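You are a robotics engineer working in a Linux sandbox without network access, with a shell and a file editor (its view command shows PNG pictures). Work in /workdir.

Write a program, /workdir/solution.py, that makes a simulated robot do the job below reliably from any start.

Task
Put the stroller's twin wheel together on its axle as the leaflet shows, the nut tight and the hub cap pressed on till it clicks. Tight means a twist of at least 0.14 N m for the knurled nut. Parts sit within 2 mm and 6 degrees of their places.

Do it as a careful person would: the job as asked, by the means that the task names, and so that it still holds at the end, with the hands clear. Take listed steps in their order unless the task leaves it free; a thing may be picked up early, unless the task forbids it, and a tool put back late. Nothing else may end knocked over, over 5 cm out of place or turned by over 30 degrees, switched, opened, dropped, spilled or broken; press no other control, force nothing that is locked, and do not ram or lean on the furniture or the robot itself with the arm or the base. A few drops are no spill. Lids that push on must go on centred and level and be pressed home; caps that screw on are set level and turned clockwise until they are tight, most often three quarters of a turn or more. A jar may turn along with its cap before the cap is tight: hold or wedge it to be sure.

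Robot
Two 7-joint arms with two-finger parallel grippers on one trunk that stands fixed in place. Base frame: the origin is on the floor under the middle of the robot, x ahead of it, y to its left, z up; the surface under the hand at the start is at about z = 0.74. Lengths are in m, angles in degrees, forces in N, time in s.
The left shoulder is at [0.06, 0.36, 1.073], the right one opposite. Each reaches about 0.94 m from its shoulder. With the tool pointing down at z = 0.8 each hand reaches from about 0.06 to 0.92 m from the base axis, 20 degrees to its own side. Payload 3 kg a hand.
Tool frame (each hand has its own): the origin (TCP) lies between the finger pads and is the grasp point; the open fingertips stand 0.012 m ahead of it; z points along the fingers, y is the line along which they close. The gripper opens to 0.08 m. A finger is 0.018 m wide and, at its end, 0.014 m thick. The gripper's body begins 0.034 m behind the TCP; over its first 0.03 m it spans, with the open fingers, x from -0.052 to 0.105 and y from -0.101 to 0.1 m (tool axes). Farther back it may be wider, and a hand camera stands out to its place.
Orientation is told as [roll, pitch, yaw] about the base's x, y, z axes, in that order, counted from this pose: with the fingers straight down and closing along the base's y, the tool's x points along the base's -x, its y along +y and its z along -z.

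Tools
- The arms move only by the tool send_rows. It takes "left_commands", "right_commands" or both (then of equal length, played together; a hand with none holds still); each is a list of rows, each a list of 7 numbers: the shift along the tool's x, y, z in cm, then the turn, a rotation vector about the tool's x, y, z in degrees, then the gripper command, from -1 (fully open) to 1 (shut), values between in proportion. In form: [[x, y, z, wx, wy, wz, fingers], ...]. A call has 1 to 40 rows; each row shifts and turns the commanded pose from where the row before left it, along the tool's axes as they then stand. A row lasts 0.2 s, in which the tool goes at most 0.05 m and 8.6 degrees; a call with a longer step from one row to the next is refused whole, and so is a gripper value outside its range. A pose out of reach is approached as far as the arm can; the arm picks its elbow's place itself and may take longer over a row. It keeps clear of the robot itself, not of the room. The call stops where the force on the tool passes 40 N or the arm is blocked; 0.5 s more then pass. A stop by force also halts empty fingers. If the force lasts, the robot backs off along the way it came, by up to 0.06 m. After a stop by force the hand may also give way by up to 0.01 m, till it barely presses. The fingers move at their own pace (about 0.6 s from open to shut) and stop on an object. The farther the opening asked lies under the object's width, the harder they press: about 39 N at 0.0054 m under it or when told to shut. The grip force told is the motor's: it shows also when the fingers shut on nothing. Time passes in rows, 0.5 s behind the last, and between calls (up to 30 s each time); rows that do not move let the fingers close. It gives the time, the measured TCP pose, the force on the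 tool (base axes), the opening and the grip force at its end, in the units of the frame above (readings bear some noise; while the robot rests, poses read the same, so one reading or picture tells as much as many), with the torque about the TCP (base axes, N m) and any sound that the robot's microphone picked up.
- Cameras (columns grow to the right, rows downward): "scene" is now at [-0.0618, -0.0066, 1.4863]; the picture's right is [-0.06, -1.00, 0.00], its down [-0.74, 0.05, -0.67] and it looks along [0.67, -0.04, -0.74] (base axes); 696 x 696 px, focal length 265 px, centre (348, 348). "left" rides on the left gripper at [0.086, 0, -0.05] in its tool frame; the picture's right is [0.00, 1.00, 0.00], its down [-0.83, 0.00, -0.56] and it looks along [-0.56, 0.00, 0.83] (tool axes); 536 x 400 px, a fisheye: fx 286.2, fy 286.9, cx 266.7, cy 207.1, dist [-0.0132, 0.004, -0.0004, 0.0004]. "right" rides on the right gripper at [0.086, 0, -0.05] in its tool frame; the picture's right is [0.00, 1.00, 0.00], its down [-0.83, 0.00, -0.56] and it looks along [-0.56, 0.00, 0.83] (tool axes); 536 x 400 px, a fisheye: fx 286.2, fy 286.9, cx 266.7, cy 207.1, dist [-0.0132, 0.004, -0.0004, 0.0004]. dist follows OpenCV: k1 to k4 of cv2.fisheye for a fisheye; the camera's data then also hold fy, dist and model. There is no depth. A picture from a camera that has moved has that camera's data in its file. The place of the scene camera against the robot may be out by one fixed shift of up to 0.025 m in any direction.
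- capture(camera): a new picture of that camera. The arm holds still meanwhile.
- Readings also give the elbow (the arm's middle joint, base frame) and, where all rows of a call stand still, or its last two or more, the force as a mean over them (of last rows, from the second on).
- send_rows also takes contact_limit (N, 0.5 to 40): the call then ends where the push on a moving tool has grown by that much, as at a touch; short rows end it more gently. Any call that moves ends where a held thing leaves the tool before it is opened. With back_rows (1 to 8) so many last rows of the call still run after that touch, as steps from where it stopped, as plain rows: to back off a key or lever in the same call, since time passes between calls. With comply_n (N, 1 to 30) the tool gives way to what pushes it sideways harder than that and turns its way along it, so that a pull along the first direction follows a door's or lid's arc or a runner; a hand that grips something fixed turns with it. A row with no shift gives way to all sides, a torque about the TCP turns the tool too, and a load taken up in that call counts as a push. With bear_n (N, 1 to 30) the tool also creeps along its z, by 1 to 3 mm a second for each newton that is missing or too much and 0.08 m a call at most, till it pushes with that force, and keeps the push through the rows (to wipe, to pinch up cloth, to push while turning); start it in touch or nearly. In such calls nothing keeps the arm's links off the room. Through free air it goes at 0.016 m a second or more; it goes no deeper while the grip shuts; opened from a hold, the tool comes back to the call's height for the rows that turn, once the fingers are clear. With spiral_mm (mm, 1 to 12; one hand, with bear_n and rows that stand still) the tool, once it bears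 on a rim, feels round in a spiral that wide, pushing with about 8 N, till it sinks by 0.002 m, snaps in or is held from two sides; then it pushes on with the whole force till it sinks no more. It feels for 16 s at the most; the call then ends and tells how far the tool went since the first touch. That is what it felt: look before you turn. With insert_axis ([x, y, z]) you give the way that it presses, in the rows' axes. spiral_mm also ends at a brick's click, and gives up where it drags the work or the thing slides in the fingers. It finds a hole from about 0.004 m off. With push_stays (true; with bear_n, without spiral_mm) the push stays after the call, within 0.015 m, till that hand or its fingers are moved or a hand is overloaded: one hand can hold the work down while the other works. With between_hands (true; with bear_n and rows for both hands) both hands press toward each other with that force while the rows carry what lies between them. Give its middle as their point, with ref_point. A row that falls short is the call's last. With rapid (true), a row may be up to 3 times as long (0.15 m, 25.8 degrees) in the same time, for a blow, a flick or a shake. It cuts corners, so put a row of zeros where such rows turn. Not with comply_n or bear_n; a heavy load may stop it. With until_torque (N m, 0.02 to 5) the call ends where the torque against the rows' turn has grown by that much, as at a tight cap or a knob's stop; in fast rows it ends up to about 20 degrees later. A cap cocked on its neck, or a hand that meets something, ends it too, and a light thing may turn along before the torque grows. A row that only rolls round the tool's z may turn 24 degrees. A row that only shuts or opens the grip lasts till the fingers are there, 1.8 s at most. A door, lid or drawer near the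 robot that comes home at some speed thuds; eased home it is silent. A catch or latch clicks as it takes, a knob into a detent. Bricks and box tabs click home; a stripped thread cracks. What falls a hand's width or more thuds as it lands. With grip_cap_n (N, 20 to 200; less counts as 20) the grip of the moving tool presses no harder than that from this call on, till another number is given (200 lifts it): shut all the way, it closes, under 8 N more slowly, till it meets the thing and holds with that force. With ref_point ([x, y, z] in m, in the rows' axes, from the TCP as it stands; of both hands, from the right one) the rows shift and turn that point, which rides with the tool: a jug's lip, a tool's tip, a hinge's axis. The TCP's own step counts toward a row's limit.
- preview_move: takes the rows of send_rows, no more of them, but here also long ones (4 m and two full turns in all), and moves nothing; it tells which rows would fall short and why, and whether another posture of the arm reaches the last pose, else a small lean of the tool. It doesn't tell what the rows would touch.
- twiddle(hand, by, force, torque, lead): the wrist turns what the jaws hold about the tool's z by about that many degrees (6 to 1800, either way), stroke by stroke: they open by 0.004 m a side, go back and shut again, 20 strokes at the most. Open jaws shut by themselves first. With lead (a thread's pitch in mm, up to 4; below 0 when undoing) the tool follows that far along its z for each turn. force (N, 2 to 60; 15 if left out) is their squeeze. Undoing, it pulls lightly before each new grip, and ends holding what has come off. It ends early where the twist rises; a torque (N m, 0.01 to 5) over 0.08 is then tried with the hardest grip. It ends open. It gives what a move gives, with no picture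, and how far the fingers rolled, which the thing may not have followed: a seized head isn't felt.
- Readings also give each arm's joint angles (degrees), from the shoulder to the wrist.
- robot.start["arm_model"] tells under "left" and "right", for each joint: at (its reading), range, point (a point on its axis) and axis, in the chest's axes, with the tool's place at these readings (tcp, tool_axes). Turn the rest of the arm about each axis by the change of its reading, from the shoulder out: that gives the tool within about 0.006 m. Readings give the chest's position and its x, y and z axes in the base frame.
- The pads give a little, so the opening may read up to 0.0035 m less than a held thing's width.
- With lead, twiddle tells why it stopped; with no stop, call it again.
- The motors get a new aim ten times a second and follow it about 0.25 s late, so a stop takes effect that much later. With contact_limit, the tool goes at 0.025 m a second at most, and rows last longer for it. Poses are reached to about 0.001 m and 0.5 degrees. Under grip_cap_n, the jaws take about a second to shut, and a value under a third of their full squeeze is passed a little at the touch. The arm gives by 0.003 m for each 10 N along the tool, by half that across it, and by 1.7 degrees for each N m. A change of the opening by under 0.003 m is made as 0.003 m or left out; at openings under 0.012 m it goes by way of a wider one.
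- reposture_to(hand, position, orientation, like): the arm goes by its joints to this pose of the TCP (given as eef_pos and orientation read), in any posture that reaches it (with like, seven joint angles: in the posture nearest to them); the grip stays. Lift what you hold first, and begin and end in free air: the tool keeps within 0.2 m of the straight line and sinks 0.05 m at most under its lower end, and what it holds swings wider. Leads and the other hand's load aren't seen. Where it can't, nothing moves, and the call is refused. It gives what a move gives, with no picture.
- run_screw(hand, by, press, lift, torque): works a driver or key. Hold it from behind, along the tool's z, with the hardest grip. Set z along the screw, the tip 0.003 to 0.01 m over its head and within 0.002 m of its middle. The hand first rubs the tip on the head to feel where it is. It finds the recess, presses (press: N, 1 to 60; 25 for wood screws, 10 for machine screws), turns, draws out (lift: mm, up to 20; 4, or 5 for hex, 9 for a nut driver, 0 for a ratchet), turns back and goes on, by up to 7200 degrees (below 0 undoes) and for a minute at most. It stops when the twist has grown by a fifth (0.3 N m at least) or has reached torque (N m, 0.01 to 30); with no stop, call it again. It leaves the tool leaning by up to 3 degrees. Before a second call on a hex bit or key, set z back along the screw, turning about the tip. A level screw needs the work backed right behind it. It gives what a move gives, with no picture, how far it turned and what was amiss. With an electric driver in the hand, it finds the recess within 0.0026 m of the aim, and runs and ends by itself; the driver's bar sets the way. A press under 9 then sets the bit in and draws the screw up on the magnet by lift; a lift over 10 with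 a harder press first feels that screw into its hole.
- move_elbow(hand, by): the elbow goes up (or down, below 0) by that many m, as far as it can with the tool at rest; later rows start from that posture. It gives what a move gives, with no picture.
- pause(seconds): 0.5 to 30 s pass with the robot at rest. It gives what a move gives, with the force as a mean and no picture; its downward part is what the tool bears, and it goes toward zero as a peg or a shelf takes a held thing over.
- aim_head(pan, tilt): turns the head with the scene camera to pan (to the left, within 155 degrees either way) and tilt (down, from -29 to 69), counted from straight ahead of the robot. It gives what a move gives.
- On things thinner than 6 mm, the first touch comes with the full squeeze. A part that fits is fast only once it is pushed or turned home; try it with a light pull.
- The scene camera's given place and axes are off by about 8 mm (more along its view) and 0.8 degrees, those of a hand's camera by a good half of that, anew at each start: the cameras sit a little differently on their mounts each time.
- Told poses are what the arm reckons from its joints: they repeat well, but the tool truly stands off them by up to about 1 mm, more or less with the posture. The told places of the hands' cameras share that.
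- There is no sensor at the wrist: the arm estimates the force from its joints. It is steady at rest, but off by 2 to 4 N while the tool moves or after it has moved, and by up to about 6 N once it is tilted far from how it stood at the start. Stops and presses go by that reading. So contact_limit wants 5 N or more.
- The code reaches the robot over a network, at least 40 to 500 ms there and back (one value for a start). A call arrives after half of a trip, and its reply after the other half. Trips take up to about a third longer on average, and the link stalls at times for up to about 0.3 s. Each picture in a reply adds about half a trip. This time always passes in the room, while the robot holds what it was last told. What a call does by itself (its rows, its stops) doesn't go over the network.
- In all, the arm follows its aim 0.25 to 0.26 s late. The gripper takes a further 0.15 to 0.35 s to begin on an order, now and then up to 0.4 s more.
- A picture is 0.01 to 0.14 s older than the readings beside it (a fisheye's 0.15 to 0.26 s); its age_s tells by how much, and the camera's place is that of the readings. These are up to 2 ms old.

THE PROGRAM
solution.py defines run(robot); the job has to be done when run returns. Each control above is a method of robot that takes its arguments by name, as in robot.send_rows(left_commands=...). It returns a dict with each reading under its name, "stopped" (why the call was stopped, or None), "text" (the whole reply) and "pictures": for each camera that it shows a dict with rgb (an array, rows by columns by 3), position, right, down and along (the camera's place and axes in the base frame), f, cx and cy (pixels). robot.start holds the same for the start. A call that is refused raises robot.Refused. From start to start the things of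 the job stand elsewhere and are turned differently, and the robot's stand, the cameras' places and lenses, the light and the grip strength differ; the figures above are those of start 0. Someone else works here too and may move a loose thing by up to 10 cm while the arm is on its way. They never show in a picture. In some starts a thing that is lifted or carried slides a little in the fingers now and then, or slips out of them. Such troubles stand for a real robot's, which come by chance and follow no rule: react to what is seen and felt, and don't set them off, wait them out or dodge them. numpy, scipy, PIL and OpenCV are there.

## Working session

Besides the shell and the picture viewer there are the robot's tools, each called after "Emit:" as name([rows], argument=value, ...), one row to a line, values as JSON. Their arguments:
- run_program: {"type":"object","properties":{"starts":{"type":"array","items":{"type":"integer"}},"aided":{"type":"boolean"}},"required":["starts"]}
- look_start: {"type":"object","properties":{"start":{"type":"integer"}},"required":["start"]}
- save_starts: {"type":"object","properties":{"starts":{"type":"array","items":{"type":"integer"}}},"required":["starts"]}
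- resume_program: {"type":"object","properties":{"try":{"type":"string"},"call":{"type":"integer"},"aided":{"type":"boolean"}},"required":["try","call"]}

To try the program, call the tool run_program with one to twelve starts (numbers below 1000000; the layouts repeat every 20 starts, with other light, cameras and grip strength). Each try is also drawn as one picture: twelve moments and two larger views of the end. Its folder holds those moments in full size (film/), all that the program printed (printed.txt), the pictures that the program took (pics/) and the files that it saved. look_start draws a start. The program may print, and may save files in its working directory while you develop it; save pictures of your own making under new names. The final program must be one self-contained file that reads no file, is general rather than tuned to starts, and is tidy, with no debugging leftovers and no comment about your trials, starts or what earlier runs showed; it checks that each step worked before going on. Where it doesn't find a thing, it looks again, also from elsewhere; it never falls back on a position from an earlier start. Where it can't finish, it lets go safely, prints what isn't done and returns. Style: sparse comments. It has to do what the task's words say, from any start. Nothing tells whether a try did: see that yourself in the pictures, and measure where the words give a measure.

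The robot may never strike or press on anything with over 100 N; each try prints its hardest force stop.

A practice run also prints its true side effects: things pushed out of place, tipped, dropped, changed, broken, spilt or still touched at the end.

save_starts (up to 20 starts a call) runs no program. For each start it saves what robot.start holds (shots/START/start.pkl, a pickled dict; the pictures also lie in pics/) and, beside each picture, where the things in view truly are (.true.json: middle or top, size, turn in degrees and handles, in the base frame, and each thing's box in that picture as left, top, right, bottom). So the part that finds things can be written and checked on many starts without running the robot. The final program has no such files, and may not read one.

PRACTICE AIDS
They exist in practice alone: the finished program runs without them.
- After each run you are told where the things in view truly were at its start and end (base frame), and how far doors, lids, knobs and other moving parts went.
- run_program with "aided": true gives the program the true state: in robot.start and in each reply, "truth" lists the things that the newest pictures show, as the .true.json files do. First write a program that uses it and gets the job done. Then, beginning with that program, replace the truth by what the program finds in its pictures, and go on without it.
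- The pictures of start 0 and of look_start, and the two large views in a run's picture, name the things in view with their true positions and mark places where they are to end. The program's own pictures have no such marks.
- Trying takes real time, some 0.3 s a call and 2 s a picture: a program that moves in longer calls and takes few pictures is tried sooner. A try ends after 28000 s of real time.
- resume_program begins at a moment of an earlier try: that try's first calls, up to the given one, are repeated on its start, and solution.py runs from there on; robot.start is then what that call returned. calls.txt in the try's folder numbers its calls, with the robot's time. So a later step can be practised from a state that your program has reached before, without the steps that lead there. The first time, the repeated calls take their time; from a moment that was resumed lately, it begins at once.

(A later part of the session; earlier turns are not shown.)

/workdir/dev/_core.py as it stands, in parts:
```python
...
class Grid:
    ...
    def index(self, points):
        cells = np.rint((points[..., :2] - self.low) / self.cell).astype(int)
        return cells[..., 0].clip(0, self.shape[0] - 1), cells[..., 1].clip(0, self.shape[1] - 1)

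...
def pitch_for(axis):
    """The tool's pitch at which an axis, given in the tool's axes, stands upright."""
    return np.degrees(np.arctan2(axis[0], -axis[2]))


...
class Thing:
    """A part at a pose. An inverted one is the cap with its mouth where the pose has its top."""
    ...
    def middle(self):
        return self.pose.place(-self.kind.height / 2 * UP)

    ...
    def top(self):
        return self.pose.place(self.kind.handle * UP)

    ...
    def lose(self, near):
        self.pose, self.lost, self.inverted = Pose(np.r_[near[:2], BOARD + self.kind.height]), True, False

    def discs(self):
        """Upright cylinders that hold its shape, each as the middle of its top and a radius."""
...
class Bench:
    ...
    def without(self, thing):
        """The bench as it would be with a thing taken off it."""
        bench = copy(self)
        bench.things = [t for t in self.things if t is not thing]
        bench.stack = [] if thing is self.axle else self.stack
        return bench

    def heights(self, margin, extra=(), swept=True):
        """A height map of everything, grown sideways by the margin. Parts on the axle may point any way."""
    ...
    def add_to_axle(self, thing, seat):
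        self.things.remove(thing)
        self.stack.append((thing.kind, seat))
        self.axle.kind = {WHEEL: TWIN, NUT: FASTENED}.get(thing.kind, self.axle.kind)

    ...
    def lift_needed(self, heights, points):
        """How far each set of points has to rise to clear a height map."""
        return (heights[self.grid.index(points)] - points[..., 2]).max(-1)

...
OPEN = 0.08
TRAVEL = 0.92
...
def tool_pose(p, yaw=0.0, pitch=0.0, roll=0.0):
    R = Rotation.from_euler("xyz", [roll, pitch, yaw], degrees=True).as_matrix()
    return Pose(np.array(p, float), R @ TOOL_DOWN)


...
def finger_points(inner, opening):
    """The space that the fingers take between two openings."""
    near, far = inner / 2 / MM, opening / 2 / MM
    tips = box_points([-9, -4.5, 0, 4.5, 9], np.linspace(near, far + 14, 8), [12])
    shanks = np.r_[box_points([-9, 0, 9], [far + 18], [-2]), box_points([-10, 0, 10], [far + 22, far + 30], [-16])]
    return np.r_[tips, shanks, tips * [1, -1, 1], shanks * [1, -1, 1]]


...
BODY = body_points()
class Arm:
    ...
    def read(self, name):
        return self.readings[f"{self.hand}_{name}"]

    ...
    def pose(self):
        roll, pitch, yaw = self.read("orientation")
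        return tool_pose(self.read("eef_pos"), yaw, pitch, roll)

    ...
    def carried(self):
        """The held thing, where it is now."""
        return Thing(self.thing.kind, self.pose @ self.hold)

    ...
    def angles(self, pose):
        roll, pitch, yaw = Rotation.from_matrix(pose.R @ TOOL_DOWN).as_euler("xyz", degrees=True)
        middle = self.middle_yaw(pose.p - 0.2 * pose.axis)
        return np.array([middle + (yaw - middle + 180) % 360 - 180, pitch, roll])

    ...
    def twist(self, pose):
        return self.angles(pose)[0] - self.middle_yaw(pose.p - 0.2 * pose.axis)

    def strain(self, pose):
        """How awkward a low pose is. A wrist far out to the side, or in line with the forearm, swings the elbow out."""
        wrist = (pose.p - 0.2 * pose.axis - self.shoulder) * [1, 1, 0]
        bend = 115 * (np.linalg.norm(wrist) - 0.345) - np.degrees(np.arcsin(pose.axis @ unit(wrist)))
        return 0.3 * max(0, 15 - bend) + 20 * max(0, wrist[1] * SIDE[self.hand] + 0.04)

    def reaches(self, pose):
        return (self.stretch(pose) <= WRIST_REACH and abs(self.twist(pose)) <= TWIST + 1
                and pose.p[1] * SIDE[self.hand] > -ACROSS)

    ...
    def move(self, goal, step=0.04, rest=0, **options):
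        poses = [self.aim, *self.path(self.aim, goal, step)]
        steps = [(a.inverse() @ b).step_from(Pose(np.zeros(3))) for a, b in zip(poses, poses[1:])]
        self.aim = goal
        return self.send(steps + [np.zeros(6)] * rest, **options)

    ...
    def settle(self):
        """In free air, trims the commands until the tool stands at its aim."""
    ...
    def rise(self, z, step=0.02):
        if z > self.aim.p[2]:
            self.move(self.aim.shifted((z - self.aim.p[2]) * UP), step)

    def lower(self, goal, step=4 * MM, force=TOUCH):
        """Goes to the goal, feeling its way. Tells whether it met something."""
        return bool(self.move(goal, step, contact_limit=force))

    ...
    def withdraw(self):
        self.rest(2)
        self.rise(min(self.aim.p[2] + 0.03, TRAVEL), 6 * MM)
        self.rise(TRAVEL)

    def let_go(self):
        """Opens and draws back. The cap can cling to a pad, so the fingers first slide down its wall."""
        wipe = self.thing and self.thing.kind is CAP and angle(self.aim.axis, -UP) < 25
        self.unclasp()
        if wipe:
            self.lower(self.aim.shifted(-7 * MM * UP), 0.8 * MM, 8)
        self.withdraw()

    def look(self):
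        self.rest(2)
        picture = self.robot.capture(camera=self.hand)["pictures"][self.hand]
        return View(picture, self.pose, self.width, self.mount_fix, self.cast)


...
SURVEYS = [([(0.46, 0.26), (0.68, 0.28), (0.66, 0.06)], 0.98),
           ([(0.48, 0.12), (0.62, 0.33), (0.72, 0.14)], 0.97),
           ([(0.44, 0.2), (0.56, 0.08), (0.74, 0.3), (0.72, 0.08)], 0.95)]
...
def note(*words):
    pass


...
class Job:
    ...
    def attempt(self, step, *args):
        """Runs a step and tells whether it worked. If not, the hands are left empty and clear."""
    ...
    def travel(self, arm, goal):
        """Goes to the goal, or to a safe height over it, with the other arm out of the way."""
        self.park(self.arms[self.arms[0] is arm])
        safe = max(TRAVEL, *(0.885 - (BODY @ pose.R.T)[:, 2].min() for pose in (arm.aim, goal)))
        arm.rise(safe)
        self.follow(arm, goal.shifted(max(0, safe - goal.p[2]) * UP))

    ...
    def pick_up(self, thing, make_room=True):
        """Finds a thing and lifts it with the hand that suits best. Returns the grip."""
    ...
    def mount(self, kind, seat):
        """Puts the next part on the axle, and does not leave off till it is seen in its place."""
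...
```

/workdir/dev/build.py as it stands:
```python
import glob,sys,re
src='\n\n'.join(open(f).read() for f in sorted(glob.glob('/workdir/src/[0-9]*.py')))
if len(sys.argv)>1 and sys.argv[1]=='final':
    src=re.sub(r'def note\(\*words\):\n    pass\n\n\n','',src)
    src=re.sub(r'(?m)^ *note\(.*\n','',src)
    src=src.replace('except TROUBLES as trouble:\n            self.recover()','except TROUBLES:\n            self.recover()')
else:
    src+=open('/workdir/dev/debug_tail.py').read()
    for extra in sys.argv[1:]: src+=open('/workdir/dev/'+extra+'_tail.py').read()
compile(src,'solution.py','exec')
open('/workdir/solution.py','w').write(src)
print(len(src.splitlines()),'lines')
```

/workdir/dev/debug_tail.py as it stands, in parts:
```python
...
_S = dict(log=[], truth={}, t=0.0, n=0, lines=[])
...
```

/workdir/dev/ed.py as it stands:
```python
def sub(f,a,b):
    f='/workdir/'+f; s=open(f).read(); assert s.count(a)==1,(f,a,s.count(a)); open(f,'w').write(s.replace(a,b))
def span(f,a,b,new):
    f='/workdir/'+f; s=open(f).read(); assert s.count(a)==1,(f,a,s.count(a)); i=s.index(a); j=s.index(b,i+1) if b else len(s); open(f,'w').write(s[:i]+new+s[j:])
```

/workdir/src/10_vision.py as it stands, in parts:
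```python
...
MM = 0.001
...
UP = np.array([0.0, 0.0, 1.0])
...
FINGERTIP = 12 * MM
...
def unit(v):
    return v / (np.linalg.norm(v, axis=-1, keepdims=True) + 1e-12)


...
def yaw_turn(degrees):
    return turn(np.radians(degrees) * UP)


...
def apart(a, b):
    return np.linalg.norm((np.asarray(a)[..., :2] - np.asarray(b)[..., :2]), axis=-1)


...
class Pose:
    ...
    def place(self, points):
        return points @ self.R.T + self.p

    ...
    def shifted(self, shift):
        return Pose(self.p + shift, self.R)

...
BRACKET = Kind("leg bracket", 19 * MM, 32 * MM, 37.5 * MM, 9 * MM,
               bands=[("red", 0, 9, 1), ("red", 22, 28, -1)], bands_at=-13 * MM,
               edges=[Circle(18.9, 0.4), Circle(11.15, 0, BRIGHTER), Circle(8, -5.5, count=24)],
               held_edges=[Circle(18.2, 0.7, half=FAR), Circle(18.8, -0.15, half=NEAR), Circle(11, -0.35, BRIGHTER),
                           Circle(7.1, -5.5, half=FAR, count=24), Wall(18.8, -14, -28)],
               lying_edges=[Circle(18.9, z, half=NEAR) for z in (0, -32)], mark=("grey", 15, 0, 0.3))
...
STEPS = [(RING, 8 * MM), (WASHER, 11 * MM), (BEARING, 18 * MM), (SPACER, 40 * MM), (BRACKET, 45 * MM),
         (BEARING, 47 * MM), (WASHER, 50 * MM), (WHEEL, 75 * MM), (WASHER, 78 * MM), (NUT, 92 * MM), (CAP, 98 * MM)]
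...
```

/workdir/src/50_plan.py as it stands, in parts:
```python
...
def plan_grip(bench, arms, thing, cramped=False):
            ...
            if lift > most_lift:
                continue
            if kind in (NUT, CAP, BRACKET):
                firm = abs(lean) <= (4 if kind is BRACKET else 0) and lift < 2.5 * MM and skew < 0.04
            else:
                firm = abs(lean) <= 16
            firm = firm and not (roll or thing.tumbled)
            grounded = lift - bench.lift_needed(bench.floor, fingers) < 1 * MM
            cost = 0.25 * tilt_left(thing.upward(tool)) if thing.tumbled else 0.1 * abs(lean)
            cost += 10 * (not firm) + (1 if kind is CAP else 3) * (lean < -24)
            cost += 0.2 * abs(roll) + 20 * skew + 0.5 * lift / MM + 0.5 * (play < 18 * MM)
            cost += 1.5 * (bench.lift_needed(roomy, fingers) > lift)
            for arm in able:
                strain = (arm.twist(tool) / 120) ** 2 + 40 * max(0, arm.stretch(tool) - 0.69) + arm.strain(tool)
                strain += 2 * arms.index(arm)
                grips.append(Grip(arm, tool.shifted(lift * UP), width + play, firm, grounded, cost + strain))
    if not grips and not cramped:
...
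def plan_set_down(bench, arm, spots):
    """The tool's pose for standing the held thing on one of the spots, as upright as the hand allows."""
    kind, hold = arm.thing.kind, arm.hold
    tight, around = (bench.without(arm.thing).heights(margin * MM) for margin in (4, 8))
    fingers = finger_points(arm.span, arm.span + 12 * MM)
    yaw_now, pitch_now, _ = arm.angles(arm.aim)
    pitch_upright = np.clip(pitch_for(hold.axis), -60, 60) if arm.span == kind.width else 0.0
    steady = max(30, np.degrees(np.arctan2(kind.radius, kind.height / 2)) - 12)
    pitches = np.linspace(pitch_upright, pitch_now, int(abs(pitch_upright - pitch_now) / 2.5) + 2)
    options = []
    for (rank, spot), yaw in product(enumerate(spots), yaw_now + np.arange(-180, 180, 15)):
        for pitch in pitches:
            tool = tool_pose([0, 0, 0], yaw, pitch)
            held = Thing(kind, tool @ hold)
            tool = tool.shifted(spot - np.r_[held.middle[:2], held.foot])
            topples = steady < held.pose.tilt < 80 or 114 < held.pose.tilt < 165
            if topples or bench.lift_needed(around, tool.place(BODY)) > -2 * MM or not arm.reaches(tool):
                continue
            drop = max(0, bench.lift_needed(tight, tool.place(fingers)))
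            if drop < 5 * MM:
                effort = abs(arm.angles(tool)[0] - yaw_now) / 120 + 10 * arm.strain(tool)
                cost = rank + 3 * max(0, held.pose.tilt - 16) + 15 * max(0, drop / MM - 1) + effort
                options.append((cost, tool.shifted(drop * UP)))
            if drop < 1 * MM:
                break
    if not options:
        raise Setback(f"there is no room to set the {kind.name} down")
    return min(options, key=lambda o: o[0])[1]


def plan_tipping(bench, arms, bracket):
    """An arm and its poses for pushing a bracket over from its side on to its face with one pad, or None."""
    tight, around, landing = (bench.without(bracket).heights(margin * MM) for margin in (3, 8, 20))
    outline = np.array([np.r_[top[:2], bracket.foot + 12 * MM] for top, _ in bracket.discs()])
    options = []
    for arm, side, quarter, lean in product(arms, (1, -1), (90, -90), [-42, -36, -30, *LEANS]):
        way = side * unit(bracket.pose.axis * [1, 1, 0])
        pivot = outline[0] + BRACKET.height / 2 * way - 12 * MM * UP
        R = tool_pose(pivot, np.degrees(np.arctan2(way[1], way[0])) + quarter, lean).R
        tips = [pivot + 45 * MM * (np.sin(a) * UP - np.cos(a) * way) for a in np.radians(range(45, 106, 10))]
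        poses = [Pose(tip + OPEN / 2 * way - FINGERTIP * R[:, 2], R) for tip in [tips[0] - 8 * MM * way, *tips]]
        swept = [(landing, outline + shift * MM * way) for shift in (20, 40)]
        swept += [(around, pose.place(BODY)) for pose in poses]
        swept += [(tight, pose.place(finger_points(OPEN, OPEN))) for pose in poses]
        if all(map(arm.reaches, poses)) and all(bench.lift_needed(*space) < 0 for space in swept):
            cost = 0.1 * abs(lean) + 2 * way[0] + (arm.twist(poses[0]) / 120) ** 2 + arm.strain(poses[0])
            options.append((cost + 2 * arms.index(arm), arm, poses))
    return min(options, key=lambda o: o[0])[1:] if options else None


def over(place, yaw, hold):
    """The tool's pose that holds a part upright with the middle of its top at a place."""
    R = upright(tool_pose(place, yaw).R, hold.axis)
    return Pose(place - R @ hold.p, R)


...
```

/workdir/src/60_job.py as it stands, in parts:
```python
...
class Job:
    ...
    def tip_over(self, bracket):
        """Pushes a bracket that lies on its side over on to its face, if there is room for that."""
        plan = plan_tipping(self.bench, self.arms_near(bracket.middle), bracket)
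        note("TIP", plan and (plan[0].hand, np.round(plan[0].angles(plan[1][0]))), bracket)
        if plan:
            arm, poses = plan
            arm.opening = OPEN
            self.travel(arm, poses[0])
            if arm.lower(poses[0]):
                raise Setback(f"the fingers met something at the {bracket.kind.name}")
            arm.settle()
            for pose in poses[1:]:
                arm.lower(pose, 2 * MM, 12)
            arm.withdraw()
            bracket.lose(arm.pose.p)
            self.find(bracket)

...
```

Emit:
run_program(starts=[713,704], aided=true)

```text
start 713: the program ran to its end; ended at 338 s after 245 calls; force stops 0; side effects: none; picture: runs/041_start713/film.png
truly, at the start (base frame, m): axle wheel middle [0.586, 0.014, 0.807], turned -178.0 degrees; brake ring middle [0.498, 0.14, 0.751], turned 135.0 degrees; nylon washer middle [0.573, 0.21, 0.759], turned -90.0 degrees; ball bearing middle [0.643, 0.245, 0.761], turned -90.0 degrees; spacer sleeve middle [0.79, 0.214, 0.761], turned 110.0 degrees; ball bearing middle [0.643, 0.305, 0.761], turned -90.0 degrees; nylon washer middle [0.573, 0.265, 0.759], turned -90.0 degrees; loose wheel middle [0.724, -0.177, 0.763], turned 77.0 degrees; nylon washer middle [0.573, 0.32, 0.759], turned -90.0 degrees; leg bracket middle [0.764, 0.043, 0.766], turned -118.0 degrees; knurled nut middle [0.536, -0.095, 0.756], turned 165.0 degrees; hub cap middle [0.602, -0.348, 0.765], turned 94.0 degrees; blue work board middle [0.658, -0.015, 0.749], turned -90.0 degrees
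truly, at the end (base frame, m): axle wheel middle [0.586, 0.014, 0.807], turned -178.0 degrees; brake ring middle [0.498, 0.14, 0.751], turned 135.0 degrees; nylon washer middle [0.573, 0.21, 0.759], turned -90.0 degrees; ball bearing middle [0.643, 0.245, 0.761], turned -90.0 degrees; spacer sleeve middle [0.79, 0.214, 0.761], turned 110.0 degrees; nylon washer middle [0.573, 0.265, 0.759], turned -90.0 degrees; loose wheel middle [0.724, -0.177, 0.763], turned 77.0 degrees; leg bracket middle [0.389, -0.043, 0.756], turned -147.0 degrees; knurled nut middle [0.536, -0.095, 0.756], turned 165.0 degrees; hub cap middle [0.602, -0.348, 0.765], turned 94.0 degrees
knocked (array([0.75, 0.05, 0.77]), 0) knocked (array([ 0.39, -0.03,  0.76]), 0) knocked (array([ 0.39, -0.04,  0.76]), 0) The twin wheel is assembled, with the nut tight and the cap clicked on.
cpu 18 s; flags: #148 p28 SETBACK no knock spirals 0

start 704: the program ran to its end; ended at 342 s after 240 calls; force stops 0; side effects: none; picture: runs/041_start704/film.png
truly, at the start (base frame, m): axle wheel middle [0.618, -0.065, 0.807], turned -90.0 degrees; brake ring middle [0.621, 0.081, 0.754], turned -56.0 degrees; nylon washer middle [0.573, 0.16, 0.759], turned -90.0 degrees; ball bearing middle [0.643, 0.195, 0.761], turned -90.0 degrees; spacer sleeve middle [0.756, 0.191, 0.761], turned 159.0 degrees; ball bearing middle [0.643, 0.255, 0.761], turned -90.0 degrees; nylon washer middle [0.573, 0.215, 0.759], turned -90.0 degrees; loose wheel middle [0.693, -0.265, 0.763], turned -70.0 degrees; nylon washer middle [0.573, 0.27, 0.759], turned -90.0 degrees; leg bracket middle [0.779, 0.041, 0.766], turned -103.0 degrees; knurled nut middle [0.515, -0.097, 0.756], turned -42.0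 degrees; hub cap middle [0.531, -0.42, 0.765], turned -70.0 degrees; blue work board middle [0.658, -0.065, 0.749], turned -90.0 degrees; twin wheel leaflet middle [0.947, -0.069, 0.873], turned -92.0 degrees
truly, at the end (base frame, m): axle wheel middle [0.618, -0.065, 0.807], turned -90.0 degrees; brake ring middle [0.621, 0.081, 0.754], turned -56.0 degrees; nylon washer middle [0.573, 0.16, 0.759], turned -90.0 degrees; ball bearing middle [0.643, 0.195, 0.761], turned -90.0 degrees; spacer sleeve middle [0.756, 0.191, 0.761], turned 159.0 degrees; ball bearing middle [0.643, 0.255, 0.761], turned -90.0 degrees; nylon washer middle [0.573, 0.215, 0.759], turned -90.0 degrees; loose wheel middle [0.693, -0.265, 0.763], turned -70.0 degrees; nylon washer middle [0.573, 0.27, 0.759], turned -90.0 degrees; leg bracket middle [0.406, 0.02, 0.756], turned -128.0 degrees; knurled nut middle [0.515, -0.097, 0.756], turned -42.0 degrees; hub cap middle [0.531, -0.42, 0.765], turned -70.0 degrees; blue work board middle [0.658, -0.065, 0.749], turned -90.0 degrees
knocked (array([0.77, 0.04, 0.77]), 0) knocked (array([0.42, 0.02, 0.76]), 0) knocked (array([0.41, 0.02, 0.76]), 0) The twin wheel is assembled, with the nut tight and the cap clicked on.
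cpu 17 s; flags: #146 p28 SETBACK no knock spirals 0
```

```bash
cd /workdir/dev; cat > side2_tail.py <<'E'


def _go(self):
    for arm in self.arms:
        arm.rise(TRAVEL); arm.move(tool_pose([min(arm.aim.p[0], 0.46), arm.aim.p[1], 0.98]))
    any(self.attempt(self.take_stock, *s) for s in SURVEYS)
    bench = self.bench
    for kind, seat in STEPS[:4]:
        part = min((t for t in bench.things if t.kind is kind), key=lambda t: apart(t.pose.p, self.tip) - t.lost)
        bench.add_to_axle(part, seat)
    b = [t for t in bench.things if t.kind is BRACKET][0]
    if PLACE:
        tip, Job.tip_over = Job.tip_over, lambda *a: None
        arm = self.pick_up(b).arm
        x, y, yaw = PLACE
        bar = arm.carried.pose.R[:, 0]; now = arm.angles(arm.aim)
        d = (yaw - np.degrees(np.arctan2(bar[1], bar[0])) + 90) % 180 - 90
        goals = []
        for k in (-180, 0, 180):
            for pitch in (0, -12, -24):
                tool = tool_pose([0, 0, 0], now[0] + d + k, pitch); held = Thing(BRACKET, tool @ arm.hold)
                tool = tool.shifted(np.r_[x, y, bench.floor[bench.grid.index(np.array([x, y]))]] - np.r_[held.middle[:2], held.foot])
                if arm.reaches(tool): goals.append((abs(held.pose.R[2, 0]), len(goals), tool))
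        goal = min(goals)[2]
        self.travel(arm, goal); arm.lower(goal.shifted(-2 * MM * UP), 2 * MM); arm.let_go()
        Job.tip_over = tip
    for kind, seat in STEPS[4:LAST]:
        note("==", kind.name)
        self.mount(kind, seat)
Job.work = _go
PLACE, LAST = None, 11
E
cd ..; python3 dev/build.py side2
```

```text
2010 lines
```

Emit:
resume_program(try="035_start713", call=354, aided=true)

```text
start 713: the program ran to its end; ended at 3877 s after 2179 calls; force stops 0; side effects: none; picture: runs/042_start713/film.png
truly, at the start (base frame, m): axle wheel middle [0.586, 0.014, 0.807], turned -178.0 degrees; brake ring middle [0.498, 0.14, 0.751], turned 135.0 degrees; nylon washer middle [0.573, 0.21, 0.759], turned -90.0 degrees; ball bearing middle [0.643, 0.245, 0.761], turned -90.0 degrees; spacer sleeve middle [0.79, 0.214, 0.761], turned 110.0 degrees; ball bearing middle [0.643, 0.305, 0.761], turned -90.0 degrees; nylon washer middle [0.573, 0.265, 0.759], turned -90.0 degrees; loose wheel middle [0.724, -0.177, 0.763], turned 77.0 degrees; nylon washer middle [0.573, 0.32, 0.759], turned -90.0 degrees; leg bracket middle [0.764, 0.043, 0.766], turned -118.0 degrees; knurled nut middle [0.536, -0.095, 0.756], turned 165.0 degrees; hub cap middle [0.602, -0.348, 0.765], turned 94.0 degrees; blue work board middle [0.658, -0.015, 0.749], turned -90.0 degrees
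truly, at the end (base frame, m): axle wheel middle [0.588, 0.022, 0.807], turned 179.0 degrees; brake ring middle [0.587, 0.022, 0.78], turned 43.0 degrees; loose wheel middle [0.588, 0.022, 0.838], turned 95.0 degrees; leg bracket middle [0.587, 0.023, 0.804], turned -53.0 degrees; knurled nut middle [0.588, 0.022, 0.862], turned -29.0 degrees; hub cap middle [0.588, 0.022, 0.859], turned 134.0 degrees
The twin wheel is assembled, with the nut tight and the cap clicked on.
cpu 179 s; flags: #377 p56  leg bracket could not be gripped squarely | #675 p93  leg bracket could not be gripped squarely | #970 p130  leg bracket could not be gripped squarely | #1291 p171  leg bracket could not be gripped squarely | #1349 p180  leg bracket slipped out of the fingers | #1801 p257  washer slipped out of the fingers | #2044 p275  knurled nut slipped out of the fingers | #2067 p279 COAX True spirals 1
```

```bash
cd /workdir/dev; grep -n -v "dz \|wind\|posture" ../runs/042_start713/log.txt | cut -c1-190 | sed -n 1,45p; echo ...; grep -n "TIP\|grip \|twist" ../runs/042_start713/log.txt | cut -c1-170 | tail -60
```

```text
3: 505 #28 p5 rods [0.15 0.61 0.  ]
5: 525 #47 p11 calibrate left [-2.2  0.4 -0.6] [-0.53 -0.13  0.19] share 0.92 [wheel 0.586,0.014,0.8072 t0 q0.00 err 0.3,-0.2,0.2 T0]
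8: 551 #70 p17 calibrate right [-3.4 -0.3 -3.9] [-0.06  0.05  0.5 ] share 0.94 [wheel 0.586,0.013,0.8072 t0 q0.00 err 0.2,-0.6,0.2 T0]
9: 551 #70 p17 stock [wheel 0.586,0.013,0.8072 t0 q0.00 err 0.2,-0.7,0.2 T0] [wheel 0.722,-0.177,0.7630 t0 q0.74 err -2.0,0.2,0.0 T0] [brack 0.735,0.063,0.7660 t0 q0.86 err 5.1,4.5,-3.0 T90]
10: 551 #70 p17 == leg bracket
11: 569 #79 p19 axle left moved [0.26 0.4 ] share 0.96 [0.96 0.96]
12: 574 #85 p21 inspect [brack 0.729,0.057,0.7692 t90 q0.65 err -0.7,-1.4,0.2 T90]
13: 574 #85 p21 TIP None [brack 0.729,0.057,0.7692 t90 q0.86 err -0.7,-1.4,0.2 T90]
14: 574 #85 p21 grip left [-124.   24.    0.] open 0.050 firm 0 gr 0 cost 30.2 [brack 0.729,0.057,0.7692 t90 q0.86 err -0.7,-1.4,0.2 T90]
15: 588 #90 p22 pregrasp [-0.11  0.09  0.  ] share 0.92
16: 601 #97 p22 took 0.0318 [brack 0.729,0.057,0.7894 t90 q0.00 err -1.4,-1.4,20.4 T90]
18: 615 #102 p22 laid [-0.01 -0.29 21.62] [-124.    0.    0.] [brack 0.386,-0.000,0.7806 t90 q0.00 err -344.0,-58.3,11.6 T90]
20: 633 #116 p24 axle right moved [-0.26 -0.31] share 0.98 [0.98 0.98]
21: 638 #122 p26 inspect [brack 0.387,-0.005,0.7588 t90 q0.68 err -0.3,-2.2,-0.2 T90]
22: 638 #122 p26 TIP ('right', array([54.,  0.,  0.])) [brack 0.387,-0.005,0.7588 t90 q0.86 err -0.3,-2.2,-0.2 T90]
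26: 683 #151 p28 inspect [brack 0.380,0.000,0.7590 t90 q0.71 err -1.0,-1.7,-0.0 T90]
29: 691 #159 p30 inspect [brack 0.380,0.000,0.7589 t90 q0.66 err -1.2,-1.8,-0.1 T90]
30: 691 #159 p30 grip left [-130.   24.    0.] open 0.050 firm 0 gr 0 cost 30.0 [brack 0.380,0.000,0.7589 t90 q0.86 err -1.2,-1.8,-0.1 T90]
31: 705 #164 p31 pregrasp [-0.67 -0.22 -0.  ] share 0.87
32: 723 #174 p31 took 0.032 [brack 0.379,0.000,0.7785 t90 q0.00 err -2.4,-1.9,19.5 T90]
33: 738 #179 p31 laid [-0.87 -0.48 -4.07] [-70.   0.   0.] [brack 0.385,0.034,0.7550 t90 q0.00 err 4.1,31.6,-4.0 T90]
34: 750 #189 p33 axle left moved [0.19 0.28] share 0.97 [0.97 0.97]
35: 754 #195 p35 inspect [brack 0.384,0.038,0.7589 t90 q0.70 err 0.7,-2.1,-0.1 T90]
36: 754 #195 p35 TIP ('left', array([-70.,   4.,   0.])) [brack 0.384,0.038,0.7589 t90 q0.86 err 0.7,-2.1,-0.1 T90]
37: 786 #217 p37 inspect [brack 0.374,0.034,0.7590 t90 q0.67 err 0.4,-2.0,-0.0 T90]
38: 792 #223 p39 inspect [brack 0.375,0.034,0.7590 t90 q0.71 err 0.7,-1.9,-0.0 T90]
39: 792 #223 p39 grip left [-73.   4.  -0.] open 0.050 firm 0 gr 0 cost 30.0 [brack 0.375,0.034,0.7590 t90 q0.86 err 0.7,-1.9,-0.0 T90]
40: 804 #227 p40 pregrasp [-0.07 -1.   -0.  ] share 0.78
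41: 820 #237 p40 took 0.0318 [brack 0.374,0.033,0.7786 t90 q0.00 err 0.4,-2.5,19.6 T90]
42: 833 #241 p40 laid [-0.02 -0.71  0.33] [-73.   0.   0.] [brack 0.386,-0.001,0.7593 t90 q0.00 err 11.9,-36.7,0.3 T90]
45: 852 #256 p42 axle right moved [ 0.06 -0.09] share 0.95 [0.95 0.95]
46: 857 #262 p44 inspect [brack 0.385,0.000,0.7590 t90 q0.54 err 0.4,-2.5,-0.0 T90]
47: 857 #262 p44 TIP ('left', array([-73.,   0.,   0.])) [brack 0.385,0.000,0.7590 t90 q0.86 err 0.4,-2.5,-0.0 T90]
56: 909 #294 p46 inspect [brack 0.376,-0.002,0.7589 t89 q0.69 err -0.1,-2.5,-0.1 T90]
58: 915 #301 p48 inspect [brack 0.376,-0.002,0.7589 t90 q0.60 err -0.2,-1.9,-0.1 T90]
59: 915 #301 p48 grip right [104.  20.   0.] open 0.050 firm 0 gr 0 cost 30.0 [brack 0.376,-0.002,0.7589 t90 q0.86 err -0.2,-1.9,-0.1 T90]
60: 929 #306 p49 pregrasp [ 0.65  0.45 -0.  ] share 0.90
61: 942 #313 p49 took 0.032 [brack 0.376,-0.002,0.7787 t90 q0.00 err 0.2,-1.5,19.7 T90]
62: 956 #317 p49 laid [-0.24  0.64 -2.31] [74.  0.  0.] [brack 0.398,-0.053,0.7567 t90 q0.00 err 21.8,-53.5,-2.3 T90]
63: 967 #327 p51 inspect [brack 0.398,-0.053,0.7588 t89 q0.72 err -0.9,-2.3,-0.2 T90]
64: 967 #327 p51 TIP ('right', array([73.,  4.,  0.])) [brack 0.398,-0.053,0.7588 t89 q0.86 err -0.9,-2.3,-0.2 T90]
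65:1000 #350 p53 inspect [brack 0.390,-0.051,0.7587 t89 q0.68 err -0.7,-1.9,-0.3 T90]
66:1005 #356 p55 inspect [brack 0.391,-0.051,0.7587 t90 q0.76 err -0.5,-1.7,-0.3 T90]
67:1005 #356 p55 grip right [71.  4. -0.] open 0.050 firm 0 gr 0 cost 30.0 [brack 0.391,-0.051,0.7587 t90 q0.86 err -0.5,-1.7,-0.3 T90]
68:1018 #360 p56 pregrasp [ 0.54  1.57 -0.  ] share 0.80
...
64: 967 #327 p51 TIP ('right', array([73.,  4.,  0.])) [brack 0.398,-0.053,0.7588 t89 q0.86 err -0.9,-2.3,-0.2 T90]
67:1005 #356 p55 grip right [71.  4. -0.] open 0.050 firm 0 gr 0 cost 30.0 [brack 0.391,-0.051,0.7587 t90 q0.86 err -0.5,-1.7,-0.3 T90]
76:1070 #392 p60 TIP ('right', array([-20.,  12.,   0.])) [brack 0.421,-0.307,0.7590 t90 q0.86 err 0.2,-0.9,-0.0 T90]
80:1111 #422 p64 grip right [-23.  12.   0.] open 0.050 firm 0 gr 0 cost 30.6 [brack 0.418,-0.315,0.7589 t89 q0.86 err 1.0,-1.4,-0.1 T90]
86:1169 #452 p67 TIP ('right', array([125.,   0.,   0.])) [brack 0.387,-0.020,0.7591 t90 q0.86 err 0.7,-1.7,0.1 T90]
90:1213 #484 p71 grip right [122.  20.   0.] open 0.050 firm 0 gr 0 cost 30.0 [brack 0.380,-0.024,0.7587 t89 q0.86 err 1.2,-2.2,-0.3 T90]
95:1266 #510 p74 TIP ('right', array([122.,   0.,   0.])) [brack 0.385,-0.004,0.7593 t91 q0.86 err 1.5,-2.0,0.3 T90]
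98:1306 #540 p78 grip right [118.  20.   0.] open 0.050 firm 0 gr 0 cost 30.0 [brack 0.379,-0.008,0.7588 t90 q0.86 err 1.0,-2.6,-0.2 T90]
103:1358 #565 p81 TIP ('right', array([118.,   0.,   0.])) [brack 0.387,-0.003,0.7589 t90 q0.86 err 1.3,-2.5,-0.1 T90]
109:1404 #599 p85 grip right [114.  20.   0.] open 0.050 firm 0 gr 0 cost 30.0 [brack 0.379,-0.007,0.7588 t89 q0.86 err 0.9,-2.0,-0.2 T90]
114:1456 #624 p88 TIP ('right', array([69.,  4.,  0.])) [brack 0.403,-0.064,0.7589 t90 q0.86 err -0.4,-1.3,-0.1 T90]
117:1490 #650 p92 grip right [66.  4.  0.] open 0.050 firm 0 gr 0 cost 30.0 [brack 0.393,-0.061,0.7589 t89 q0.86 err -0.5,-1.8,-0.1 T90]
126:1561 #690 p97 TIP ('right', array([-10.,  12.,   0.])) [brack 0.424,-0.307,0.7592 t90 q0.86 err 1.3,-0.5,-0.8 T90]
130:1600 #720 p101 grip right [-8. 12.  0.] open 0.050 firm 0 gr 0 cost 30.3 [brack 0.423,-0.317,0.7592 t90 q0.86 err 1.4,-0.7,-0.8 T90]
136:1652 #746 p104 TIP ('right', array([129.,   0.,   0.])) [brack 0.387,-0.020,0.7593 t91 q0.86 err 0.6,-1.7,0.3 T90]
140:1696 #778 p108 grip right [124.  20.   0.] open 0.050 firm 0 gr 0 cost 30.0 [brack 0.380,-0.025,0.7588 t90 q0.86 err 1.4,-1.6,-0.2 T90]
145:1749 #803 p111 TIP ('right', array([125.,   0.,   0.])) [brack 0.386,-0.002,0.7593 t91 q0.86 err 0.4,-2.1,0.3 T90]
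148:1791 #834 p115 grip right [121.  12.   0.] open 0.050 firm 0 gr 0 cost 30.0 [brack 0.381,-0.007,0.7587 t89 q0.86 err 0.5,-2.6,-0.3 T90]
153:1845 #860 p118 TIP ('right', array([122.,   0.,   0.])) [brack 0.386,-0.001,0.7592 t91 q0.86 err 0.5,-2.3,0.2 T90]
156:1887 #891 p122 grip right [118.  20.   0.] open 0.050 firm 0 gr 0 cost 30.0 [brack 0.379,-0.006,0.7588 t90 q0.86 err 0.6,-2.4,-0.2 T90]
161:1942 #920 p125 TIP ('right', array([58.,  4.,  0.])) [brack 0.401,-0.064,0.7588 t90 q0.86 err -1.3,-2.0,-0.2 T90]
164:1980 #949 p129 grip right [56.  4.  0.] open 0.050 firm 0 gr 0 cost 30.1 [brack 0.393,-0.059,0.7587 t90 q0.86 err -1.1,-1.9,-0.3 T90]
172:2045 #986 p134 TIP ('right', array([-5., 12.,  0.])) [brack 0.424,-0.308,0.7592 t90 q0.86 err 0.9,0.2,-0.8 T90]
176:2084 #1016 p138 grip right [-3. 16.  0.] open 0.050 firm 0 gr 0 cost 30.2 [brack 0.423,-0.317,0.7592 t90 q0.86 err 1.0,-0.3,-0.8 T90]
182:2146 #1046 p141 TIP ('right', array([12.,  0.,  0.])) [brack 0.392,-0.021,0.7587 t90 q0.86 err -1.3,-0.8,-0.3 T90]
188:2192 #1079 p145 grip left [-170.    0.    0.] open 0.050 firm 0 gr 0 cost 30.4 [brack 0.390,-0.011,0.7589 t90 q0.86 err -1.7,-0.4,-0.1 T90]
194:2253 #1112 p150 TIP ('left', array([-65.,   4.,   0.])) [brack 0.386,0.037,0.7589 t90 q0.86 err 0.8,-2.1,-0.1 T90]
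197:2288 #1138 p154 grip left [-68.   4.  -0.] open 0.050 firm 0 gr 0 cost 30.0 [brack 0.377,0.033,0.7587 t90 q0.86 err 0.4,-1.6,-0.3 T90]
205:2357 #1177 p159 TIP ('left', array([-69.,   0.,   0.])) [brack 0.385,0.000,0.7589 t90 q0.86 err 0.3,-1.6,-0.1 T90]
214:2412 #1213 p163 grip right [108.  20.   0.] open 0.050 firm 0 gr 0 cost 30.0 [brack 0.375,-0.004,0.7590 t90 q0.86 err 0.2,-2.9,-0.0 T90]
219:2468 #1242 p166 TIP ('right', array([63.,  4.,  0.])) [brack 0.398,-0.055,0.7586 t90 q0.86 err -0.9,-1.3,-0.4 T90]
222:2502 #1268 p170 grip right [61.  4.  0.] open 0.050 firm 0 gr 0 cost 30.1 [brack 0.390,-0.051,0.7586 t90 q0.86 err -0.7,-2.1,-0.4 T90]
230:2570 #1307 p175 TIP ('right', array([-14.,  12.,   0.])) [brack 0.424,-0.307,0.7591 t90 q0.86 err 0.7,-0.5,-0.9 T90]
234:2609 #1337 p179 grip right [-12.  12.  -0.] open 0.050 firm 0 gr 0 cost 30.3 [brack 0.422,-0.315,0.7593 t90 q0.86 err 1.5,-0.9,-0.7 T90]
245:2668 #1378 p188 TIP ('right', array([-13.,  16.,   0.])) [brack 0.373,-0.194,0.7589 t90 q0.86 err 0.8,-1.2,-0.1 T90]
248:2706 #1404 p192 grip right [-17.  24.   0.] open 0.050 firm 0 gr 0 cost 30.4 [brack 0.369,-0.205,0.7592 t90 q0.86 err 0.5,-1.0,0.2 T90]
253:2752 #1427 p195 TIP ('left', array([-154.,    0.,    0.])) [brack 0.384,0.004,0.7589 t90 q0.86 err 2.1,-0.0,-0.1 T90]
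261:2807 #1463 p199 grip right [29. 24. -0.] open 0.050 firm 0 gr 0 cost 30.3 [brack 0.380,0.013,0.7587 t90 q0.86 err 1.8,0.4,-0.3 T90]
269:2871 #1501 p204 grip left [-143.   -0.    0.] open 0.056 firm 1 gr 0 cost 0.2 [brack 0.371,0.002,0.7560 t0 q0.86 err 1.1,-0.4,0.0 T180]
297:3016 #1616 p228 grip left [-20.   0.  -0.] open 0.039 firm 1 gr 0 cost 0.1 [beari 0.644,0.305,0.7615 t0 q0.23 err 0.5,0.3,0.5 T0]
316:3081 #1664 p236 grip left [-60.  -0.   0.] open 0.038 firm 1 gr 0 cost 1.5 [washe 0.574,0.265,0.7595 t0 q0.63 err 0.5,0.0,0.5 T0]
336:3157 #1725 p246 grip right [60. -0.  0.] open 0.053 firm 1 gr 0 cost 0.0 [wheel 0.724,-0.177,0.7630 t0 q0.74 err 0.0,-0.2,0.0 T0]
356:3235 #1786 p256 grip left [-50.  -0.   0.] open 0.038 firm 1 gr 0 cost 1.5 [washe 0.573,0.320,0.7595 t0 q0.60 err 0.4,0.2,0.5 T0]
363:3278 #1819 p261 grip left [-50.  -0.   0.] open 0.038 firm 1 gr 0 cost 1.5 [washe 0.573,0.320,0.7595 t0 q0.60 err 0.2,0.0,0.5 T0]
385:3368 #1881 p271 grip right [60. -0.  0.] open 0.045 firm 1 gr 0 cost 0.0 [nut 0.553,-0.183,0.7560 t0 q0.84 err -0.4,-0.3,0.0 T0 axleyaw [-177.0]]
397:3420 #1911 p275   twist 0.04 spring 0.0
400:3450 #1923 p275   twist 0.03 spring 0.1
403:3478 #1936 p275   twist -0.03 spring 0.0
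406:3508 #1949 p275   twist 0.02 spring -0.1
409:3537 #1962 p275   twist -0.01 spring 0.3
412:3565 #1974 p275   twist 0.01 spring 0.0
415:3591 #1984 p275   twist 0.00 spring -0.0
418:3619 #1997 p275   twist 0.01 spring 0.0
421:3641 #2007 p275   twist 0.28 spring -0.1
424:3661 #2020 p275   twist 0.08 spring -0.1
427:3676 #2033 p275   twist 0.36 spring -0.1
443:3740 #2082 p280   twist 0.39 spring -0.1
446:3761 #2095 p280   twist 0.37 spring -0.1
449:3779 #2108 p280   twist 0.38 spring -0.1
459:3807 #2134 p286 grip right [50. -0.  0.] open 0.061 firm 1 gr 0 cost 0.6 [cap 0.602,-0.347,0.7645 t0 q1.00 err -0.6,-0.5,-0.5 T0]
```

```bash
cd /workdir/dev; sed -n 474,478p ../runs/042_start713/calls.txt; cat > tip_tail.py <<'E'


def _br(arm):
    arm.look()
    return [t for t in _S['now'] if t['name'] == 'leg bracket'][0]
def _tip(self):
    arm = self.arms[0]; arm.cast = np.array([0.02, 0.02, 4.65])
    t = _br(arm); print(t)
    for back, squeeze in ((6, 2), (4, 3), (8, 3)):
        c = np.array(t['centre']); bar = yaw_turn(t['yaw'])[:, 0]; d = np.cross(UP, bar); d *= np.sign(d[0])
        yaw = np.degrees(np.arctan2(d[1], d[0])) + 90
        foot = c - 19 * MM * UP + 16 * MM * d
        def at(a, more=0):
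            a = np.radians(a) - np.arctan2(back, 38); r = (np.hypot(back, 38) - squeeze + more) * MM
            tip = foot + r * (np.sin(a) * d + np.cos(a) * UP)
            return tool_pose(tip - 40 * MM * d + 12 * MM * UP, yaw)
        self.travel(arm, at(0, 6)); arm.lower(at(0, 6)); arm.settle()
        for a in range(0, 61, 10):
            arm.move(at(a), 2 * MM); t = _br(arm); print(a, np.round((t['centre'] - c) / MM), t['tilt'], t['yaw'], arm.read('wrist_force'), end=' | ')
        arm.withdraw(); t = _br(arm); print('end', t['centre'], t['tilt'])
        if t['tilt'] < 20 or t['tilt'] > 160: break
Job.work = _tip
Job.park = lambda *a: None
E
cd ..; python3 dev/build.py tip
```

```text
474 637.3 s send_rows
475 638.3 s send_rows
476 638.3 s capture
477 640.4 s send_rows
478 647.9 s send_rows
2002 lines
```

Emit:
resume_program(try="042_start713", call=476, aided=true)

```text
start 713: the program ran to its end; ended at 675 s after 36 calls; force stops 0; side effects: none; picture: runs/043_start713/film.png
truly, at the start (base frame, m): axle wheel middle [0.586, 0.014, 0.807], turned -178.0 degrees; brake ring middle [0.498, 0.14, 0.751], turned 135.0 degrees; nylon washer middle [0.573, 0.21, 0.759], turned -90.0 degrees; ball bearing middle [0.643, 0.245, 0.761], turned -90.0 degrees; spacer sleeve middle [0.79, 0.214, 0.761], turned 110.0 degrees; ball bearing middle [0.643, 0.305, 0.761], turned -90.0 degrees; nylon washer middle [0.573, 0.265, 0.759], turned -90.0 degrees; loose wheel middle [0.724, -0.177, 0.763], turned 77.0 degrees; nylon washer middle [0.573, 0.32, 0.759], turned -90.0 degrees; leg bracket middle [0.764, 0.043, 0.766], turned -118.0 degrees; knurled nut middle [0.536, -0.095, 0.756], turned 165.0 degrees; hub cap middle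 [0.602, -0.348, 0.765], turned 94.0 degrees; blue work board middle [0.658, -0.015, 0.749], turned -90.0 degrees
truly, at the end (base frame, m): axle wheel middle [0.586, 0.014, 0.807], turned -178.0 degrees; brake ring middle [0.586, 0.014, 0.78], turned 45.0 degrees; ball bearing middle [0.586, 0.014, 0.79], turned -112.0 degrees; spacer sleeve middle [0.586, 0.014, 0.805], turned 65.0 degrees; ball bearing middle [0.643, 0.305, 0.761], turned -90.0 degrees; nylon washer middle [0.573, 0.265, 0.759], turned -90.0 degrees; loose wheel middle [0.724, -0.177, 0.763], turned 77.0 degrees; nylon washer middle [0.573, 0.32, 0.759], turned -90.0 degrees; leg bracket middle [0.401, -0.013, 0.756], turned -133.0 degrees; knurled nut middle [0.553, -0.183, 0.756], turned 165.0 degrees; hub cap middle [0.602, -0.348, 0.765], turned 94.0 degrees; blue work board middle [0.658, -0.015, 0.749], turned -90.0 degrees
{'name': 'leg bracket', 'centre': [0.387, -0.003, 0.759], 'size': [0.181, 0.038, 0.032], 'yaw': -125.0, 'tilt': 90, 'foot_top_z': [0.737, 0.781]}
0 [1. 0. 0.] 90 -125.0 [-0.1, -0.3, 3.1] | 10 [ 4. -2.  2.] 80 -125.0 [0.5, -0.6, 3.9] | 20 [ 7. -4.  4.] 70 -124.0 [1.5, -0.4, 2.7] | 30 [10. -6.  5.] 60 -124.0 [0.9, -0.8, 2.4] | 40 [14. -9.  4.] 33 -126.0 [-1.1, 0.9, 0.6] | 50 [ 14. -10.  -3.] 0 -133.0 [-0.6, 0.4, 0.0] | 60 [ 14. -10.  -3.] 0 -133.0 [0.5, -0.3, 0.7] | end [0.401, -0.013, 0.756] 0
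The twin wheel is assembled, with the nut tight and the cap clicked on.
cpu 0 s; flags:  spirals 0
```

```bash
cd /workdir/dev; python3 - <<'E'
from ed import *
span('src/50_plan.py','def plan_tipping(','def over(place','''def plan_tipping(bench, arms, bracket):
    """An arm and its poses for drawing a bracket over from its side on to its face with one fingertip, or None."""
    tight, around, landing = (bench.without(bracket).heights(margin * MM) for margin in (3, 8, 20))
    outline = np.array([np.r_[top[:2], bracket.foot + 12 * MM] for top, _ in bracket.discs()])
    options = []
    for arm, side, quarter in product(arms, (1, -1), (90, -90)):
        way = side * unit(bracket.pose.axis * [1, 1, 0])
        pivot = np.r_[bracket.middle[:2], bracket.foot] + BRACKET.height / 2 * way
        tips = [pivot + 36 * MM * (np.sin(a) * way + np.cos(a) * UP) for a in np.radians(range(-11, 50, 10))]
        yaw = np.degrees(np.arctan2(way[1], way[0])) + quarter
        poses = [tool_pose(tip - OPEN / 2 * way + FINGERTIP * UP, yaw) for tip in [tips[0] + 8 * MM * UP, *tips]]
        swept = [(landing, outline + 20 * MM * way)] + [(around, pose.place(BODY)) for pose in poses]
        swept += [(tight, pose.place(finger_points(OPEN, OPEN))) for pose in poses]
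        if all(map(arm.reaches, poses)) and all(bench.lift_needed(*space) < 0 for space in swept):
            options.append((way[0] + (arm.twist(poses[0]) / 120) ** 2 + arm.strain(poses[0]), arm, poses))
    return min(options, key=lambda o: o[0])[1:] if options else None


''')
sub('src/50_plan.py','''    pitch_upright = np.clip(pitch_for(hold.axis), -60, 60) if arm.span == kind.width else 0.0
''','''    endwise = arm.span != kind.width
    pitch_upright = pitch_now * (kind is BRACKET) if endwise else np.clip(pitch_for(hold.axis), -60, 60)
''')
sub('src/50_plan.py','if thing.tumbled else 0.1 * abs(lean)','if thing.tumbled and skew < 0.9 else 0.1 * abs(lean)')
sub('src/60_job.py','''"""Pushes a bracket that lies''','''"""Draws a bracket that lies''')
sub('src/60_job.py','''                arm.lower(pose, 2 * MM, 12)
            arm.withdraw()
            bracket.lose(arm.pose.p)
''','''                arm.move(pose, 2 * MM)
            arm.withdraw()
''')
E
sed -n 417,456p ../runs/042_start713/log.txt | cut -c1-200
```

```text
3617 #1996 p275   wind 6 left 20 z 0.8684 [0.27, 0.36, -0.18] [2.6, -3.4, 12.0] 0.0272 False
3619 #1997 p275   twist 0.01 spring 0.0
3638 #2005 p275   wind 270 left 193 z 0.8682 [0.07, 0.28, 0.02] [1.6, -0.5, 0.4] 0.0265 True
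3640 #2006 p275   wind 6 left 188 z 0.8677 [0.08, 0.44, 0.17] [-2.4, -5.9, 14.7] 0.027 False
3641 #2007 p275   twist 0.28 spring -0.1
3655 #2018 p275   wind 252 left 289 z 0.8695 [-0.04, 0.32, 0.08] [2.0, 1.1, 1.2] 0.0255 True
3659 #2019 p275   wind 24 left 265 z 0.8661 [-0.11, 0.11, 0.08] [2.3, -2.2, 12.4] 0.0272 False
3661 #2020 p275   twist 0.08 spring -0.1
3672 #2031 p275   wind 270 left 289 z 0.8697 [0.14, 0.22, 0.06] [1.6, 0.0, -0.1] 0.0255 True
3674 #2032 p275   wind 6 left 283 z 0.8686 [0.03, 0.12, 0.15] [-2.7, -3.3, 12.1] 0.026 False
3676 #2033 p275   twist 0.36 spring -0.1
3686 #2043 p275   wind 252 left 287 z 0.8705 [-0.02, 0.0, 0.0] [2.5, 0.6, -0.2] 0.0253 True
3690 #2044 p275 SETBACK the knurled nut slipped out of the fingers
3701 #2051 p275    posture [ -2. -11.  -0. 146.  -0.  45. -92.] [-0.3 -0.5  0.2]
3708 #2058 p277 axle left moved [-1.37  8.23] share 0.92 [0.13 0.92]
3711 #2060 p277    posture [ 33.  26.   2. 106.  -1.  48. -44.] [ 0.3 -0.1  0.2]
3718 #2067 p279 axle left moved [ 0.05 -0.14] share 0.99 [0.99 0.99]
3718 #2067 p279      dz 0.0 dxy 0.4 tilt 4.7 share 0.77 colour 1.00
3718 #2067 p279      dz 0.0 dxy 0.4 tilt 4.7 share 0.77 colour 1.00
3718 #2067 p279      dz 0.1 dxy 0.3 tilt 3.9 share 0.75 colour 1.00
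3718 #2067 p279      dz 0.0 dxy 0.4 tilt 5.4 share 0.78 colour 1.00
3718 #2067 p279 on axle 0.0 [nut 0.586,0.021,0.8622 t0 q0.00 err 0.6,0.3,0.2 T0 axleyaw [-173.0]]
3718 #2067 p279 COAX True
3723 #2071 p280 pregrasp [-0.07 -0.35  0.  ] share 0.62
3736 #2080 p280   wind 128 left 138 z 0.8703 [-0.5, 0.15, 0.31] [-0.7, 5.2, 0.3] 0.0255 True
3738 #2081 p280   wind 6 left 132 z 0.8693 [-0.52, 0.15, 0.47] [-3.5, 6.8, 10.8] 0.026 False
3740 #2082 p280   twist 0.39 spring -0.1
3756 #2093 p280   wind 252 left 271 z 0.8675 [-0.42, -0.09, 0.24] [-0.3, 4.0, -0.3] 0.0255 True
3760 #2094 p280   wind 24 left 248 z 0.8644 [-0.24, 0.06, 0.57] [-6.5, 10.7, 15.0] 0.0275 False
3761 #2095 p280   twist 0.37 spring -0.1
3774 #2106 p280   wind 252 left 268 z 0.8674 [-0.57, 0.17, 0.1] [1.1, 3.8, 0.7] 0.0255 True
3778 #2107 p280   wind 24 left 244 z 0.8645 [-0.52, 0.22, 0.51] [-6.1, 10.4, 13.4] 0.0275 False
3779 #2108 p280   twist 0.38 spring -0.1
3789 #2118 p282 axle left moved [1.97 0.83] share 0.99 [0.99 0.99]
3789 #2118 p282      dz 0.0 dxy 0.0 tilt 3.4 share 0.83 colour 1.00
3789 #2118 p282      dz 0.0 dxy 0.0 tilt 3.4 share 0.83 colour 1.00
3789 #2118 p282      dz -0.0 dxy 0.1 tilt 4.4 share 0.82 colour 1.00
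3789 #2118 p282      dz -0.0 dxy 0.1 tilt 4.5 share 0.83 colour 1.00
3789 #2118 p282 on axle 0.0 [nut 0.588,0.022,0.8622 t0 q0.00 err -0.5,0.1,0.2 T0 axleyaw [179.0]]
3789 #2118 p282 == hub cap
```

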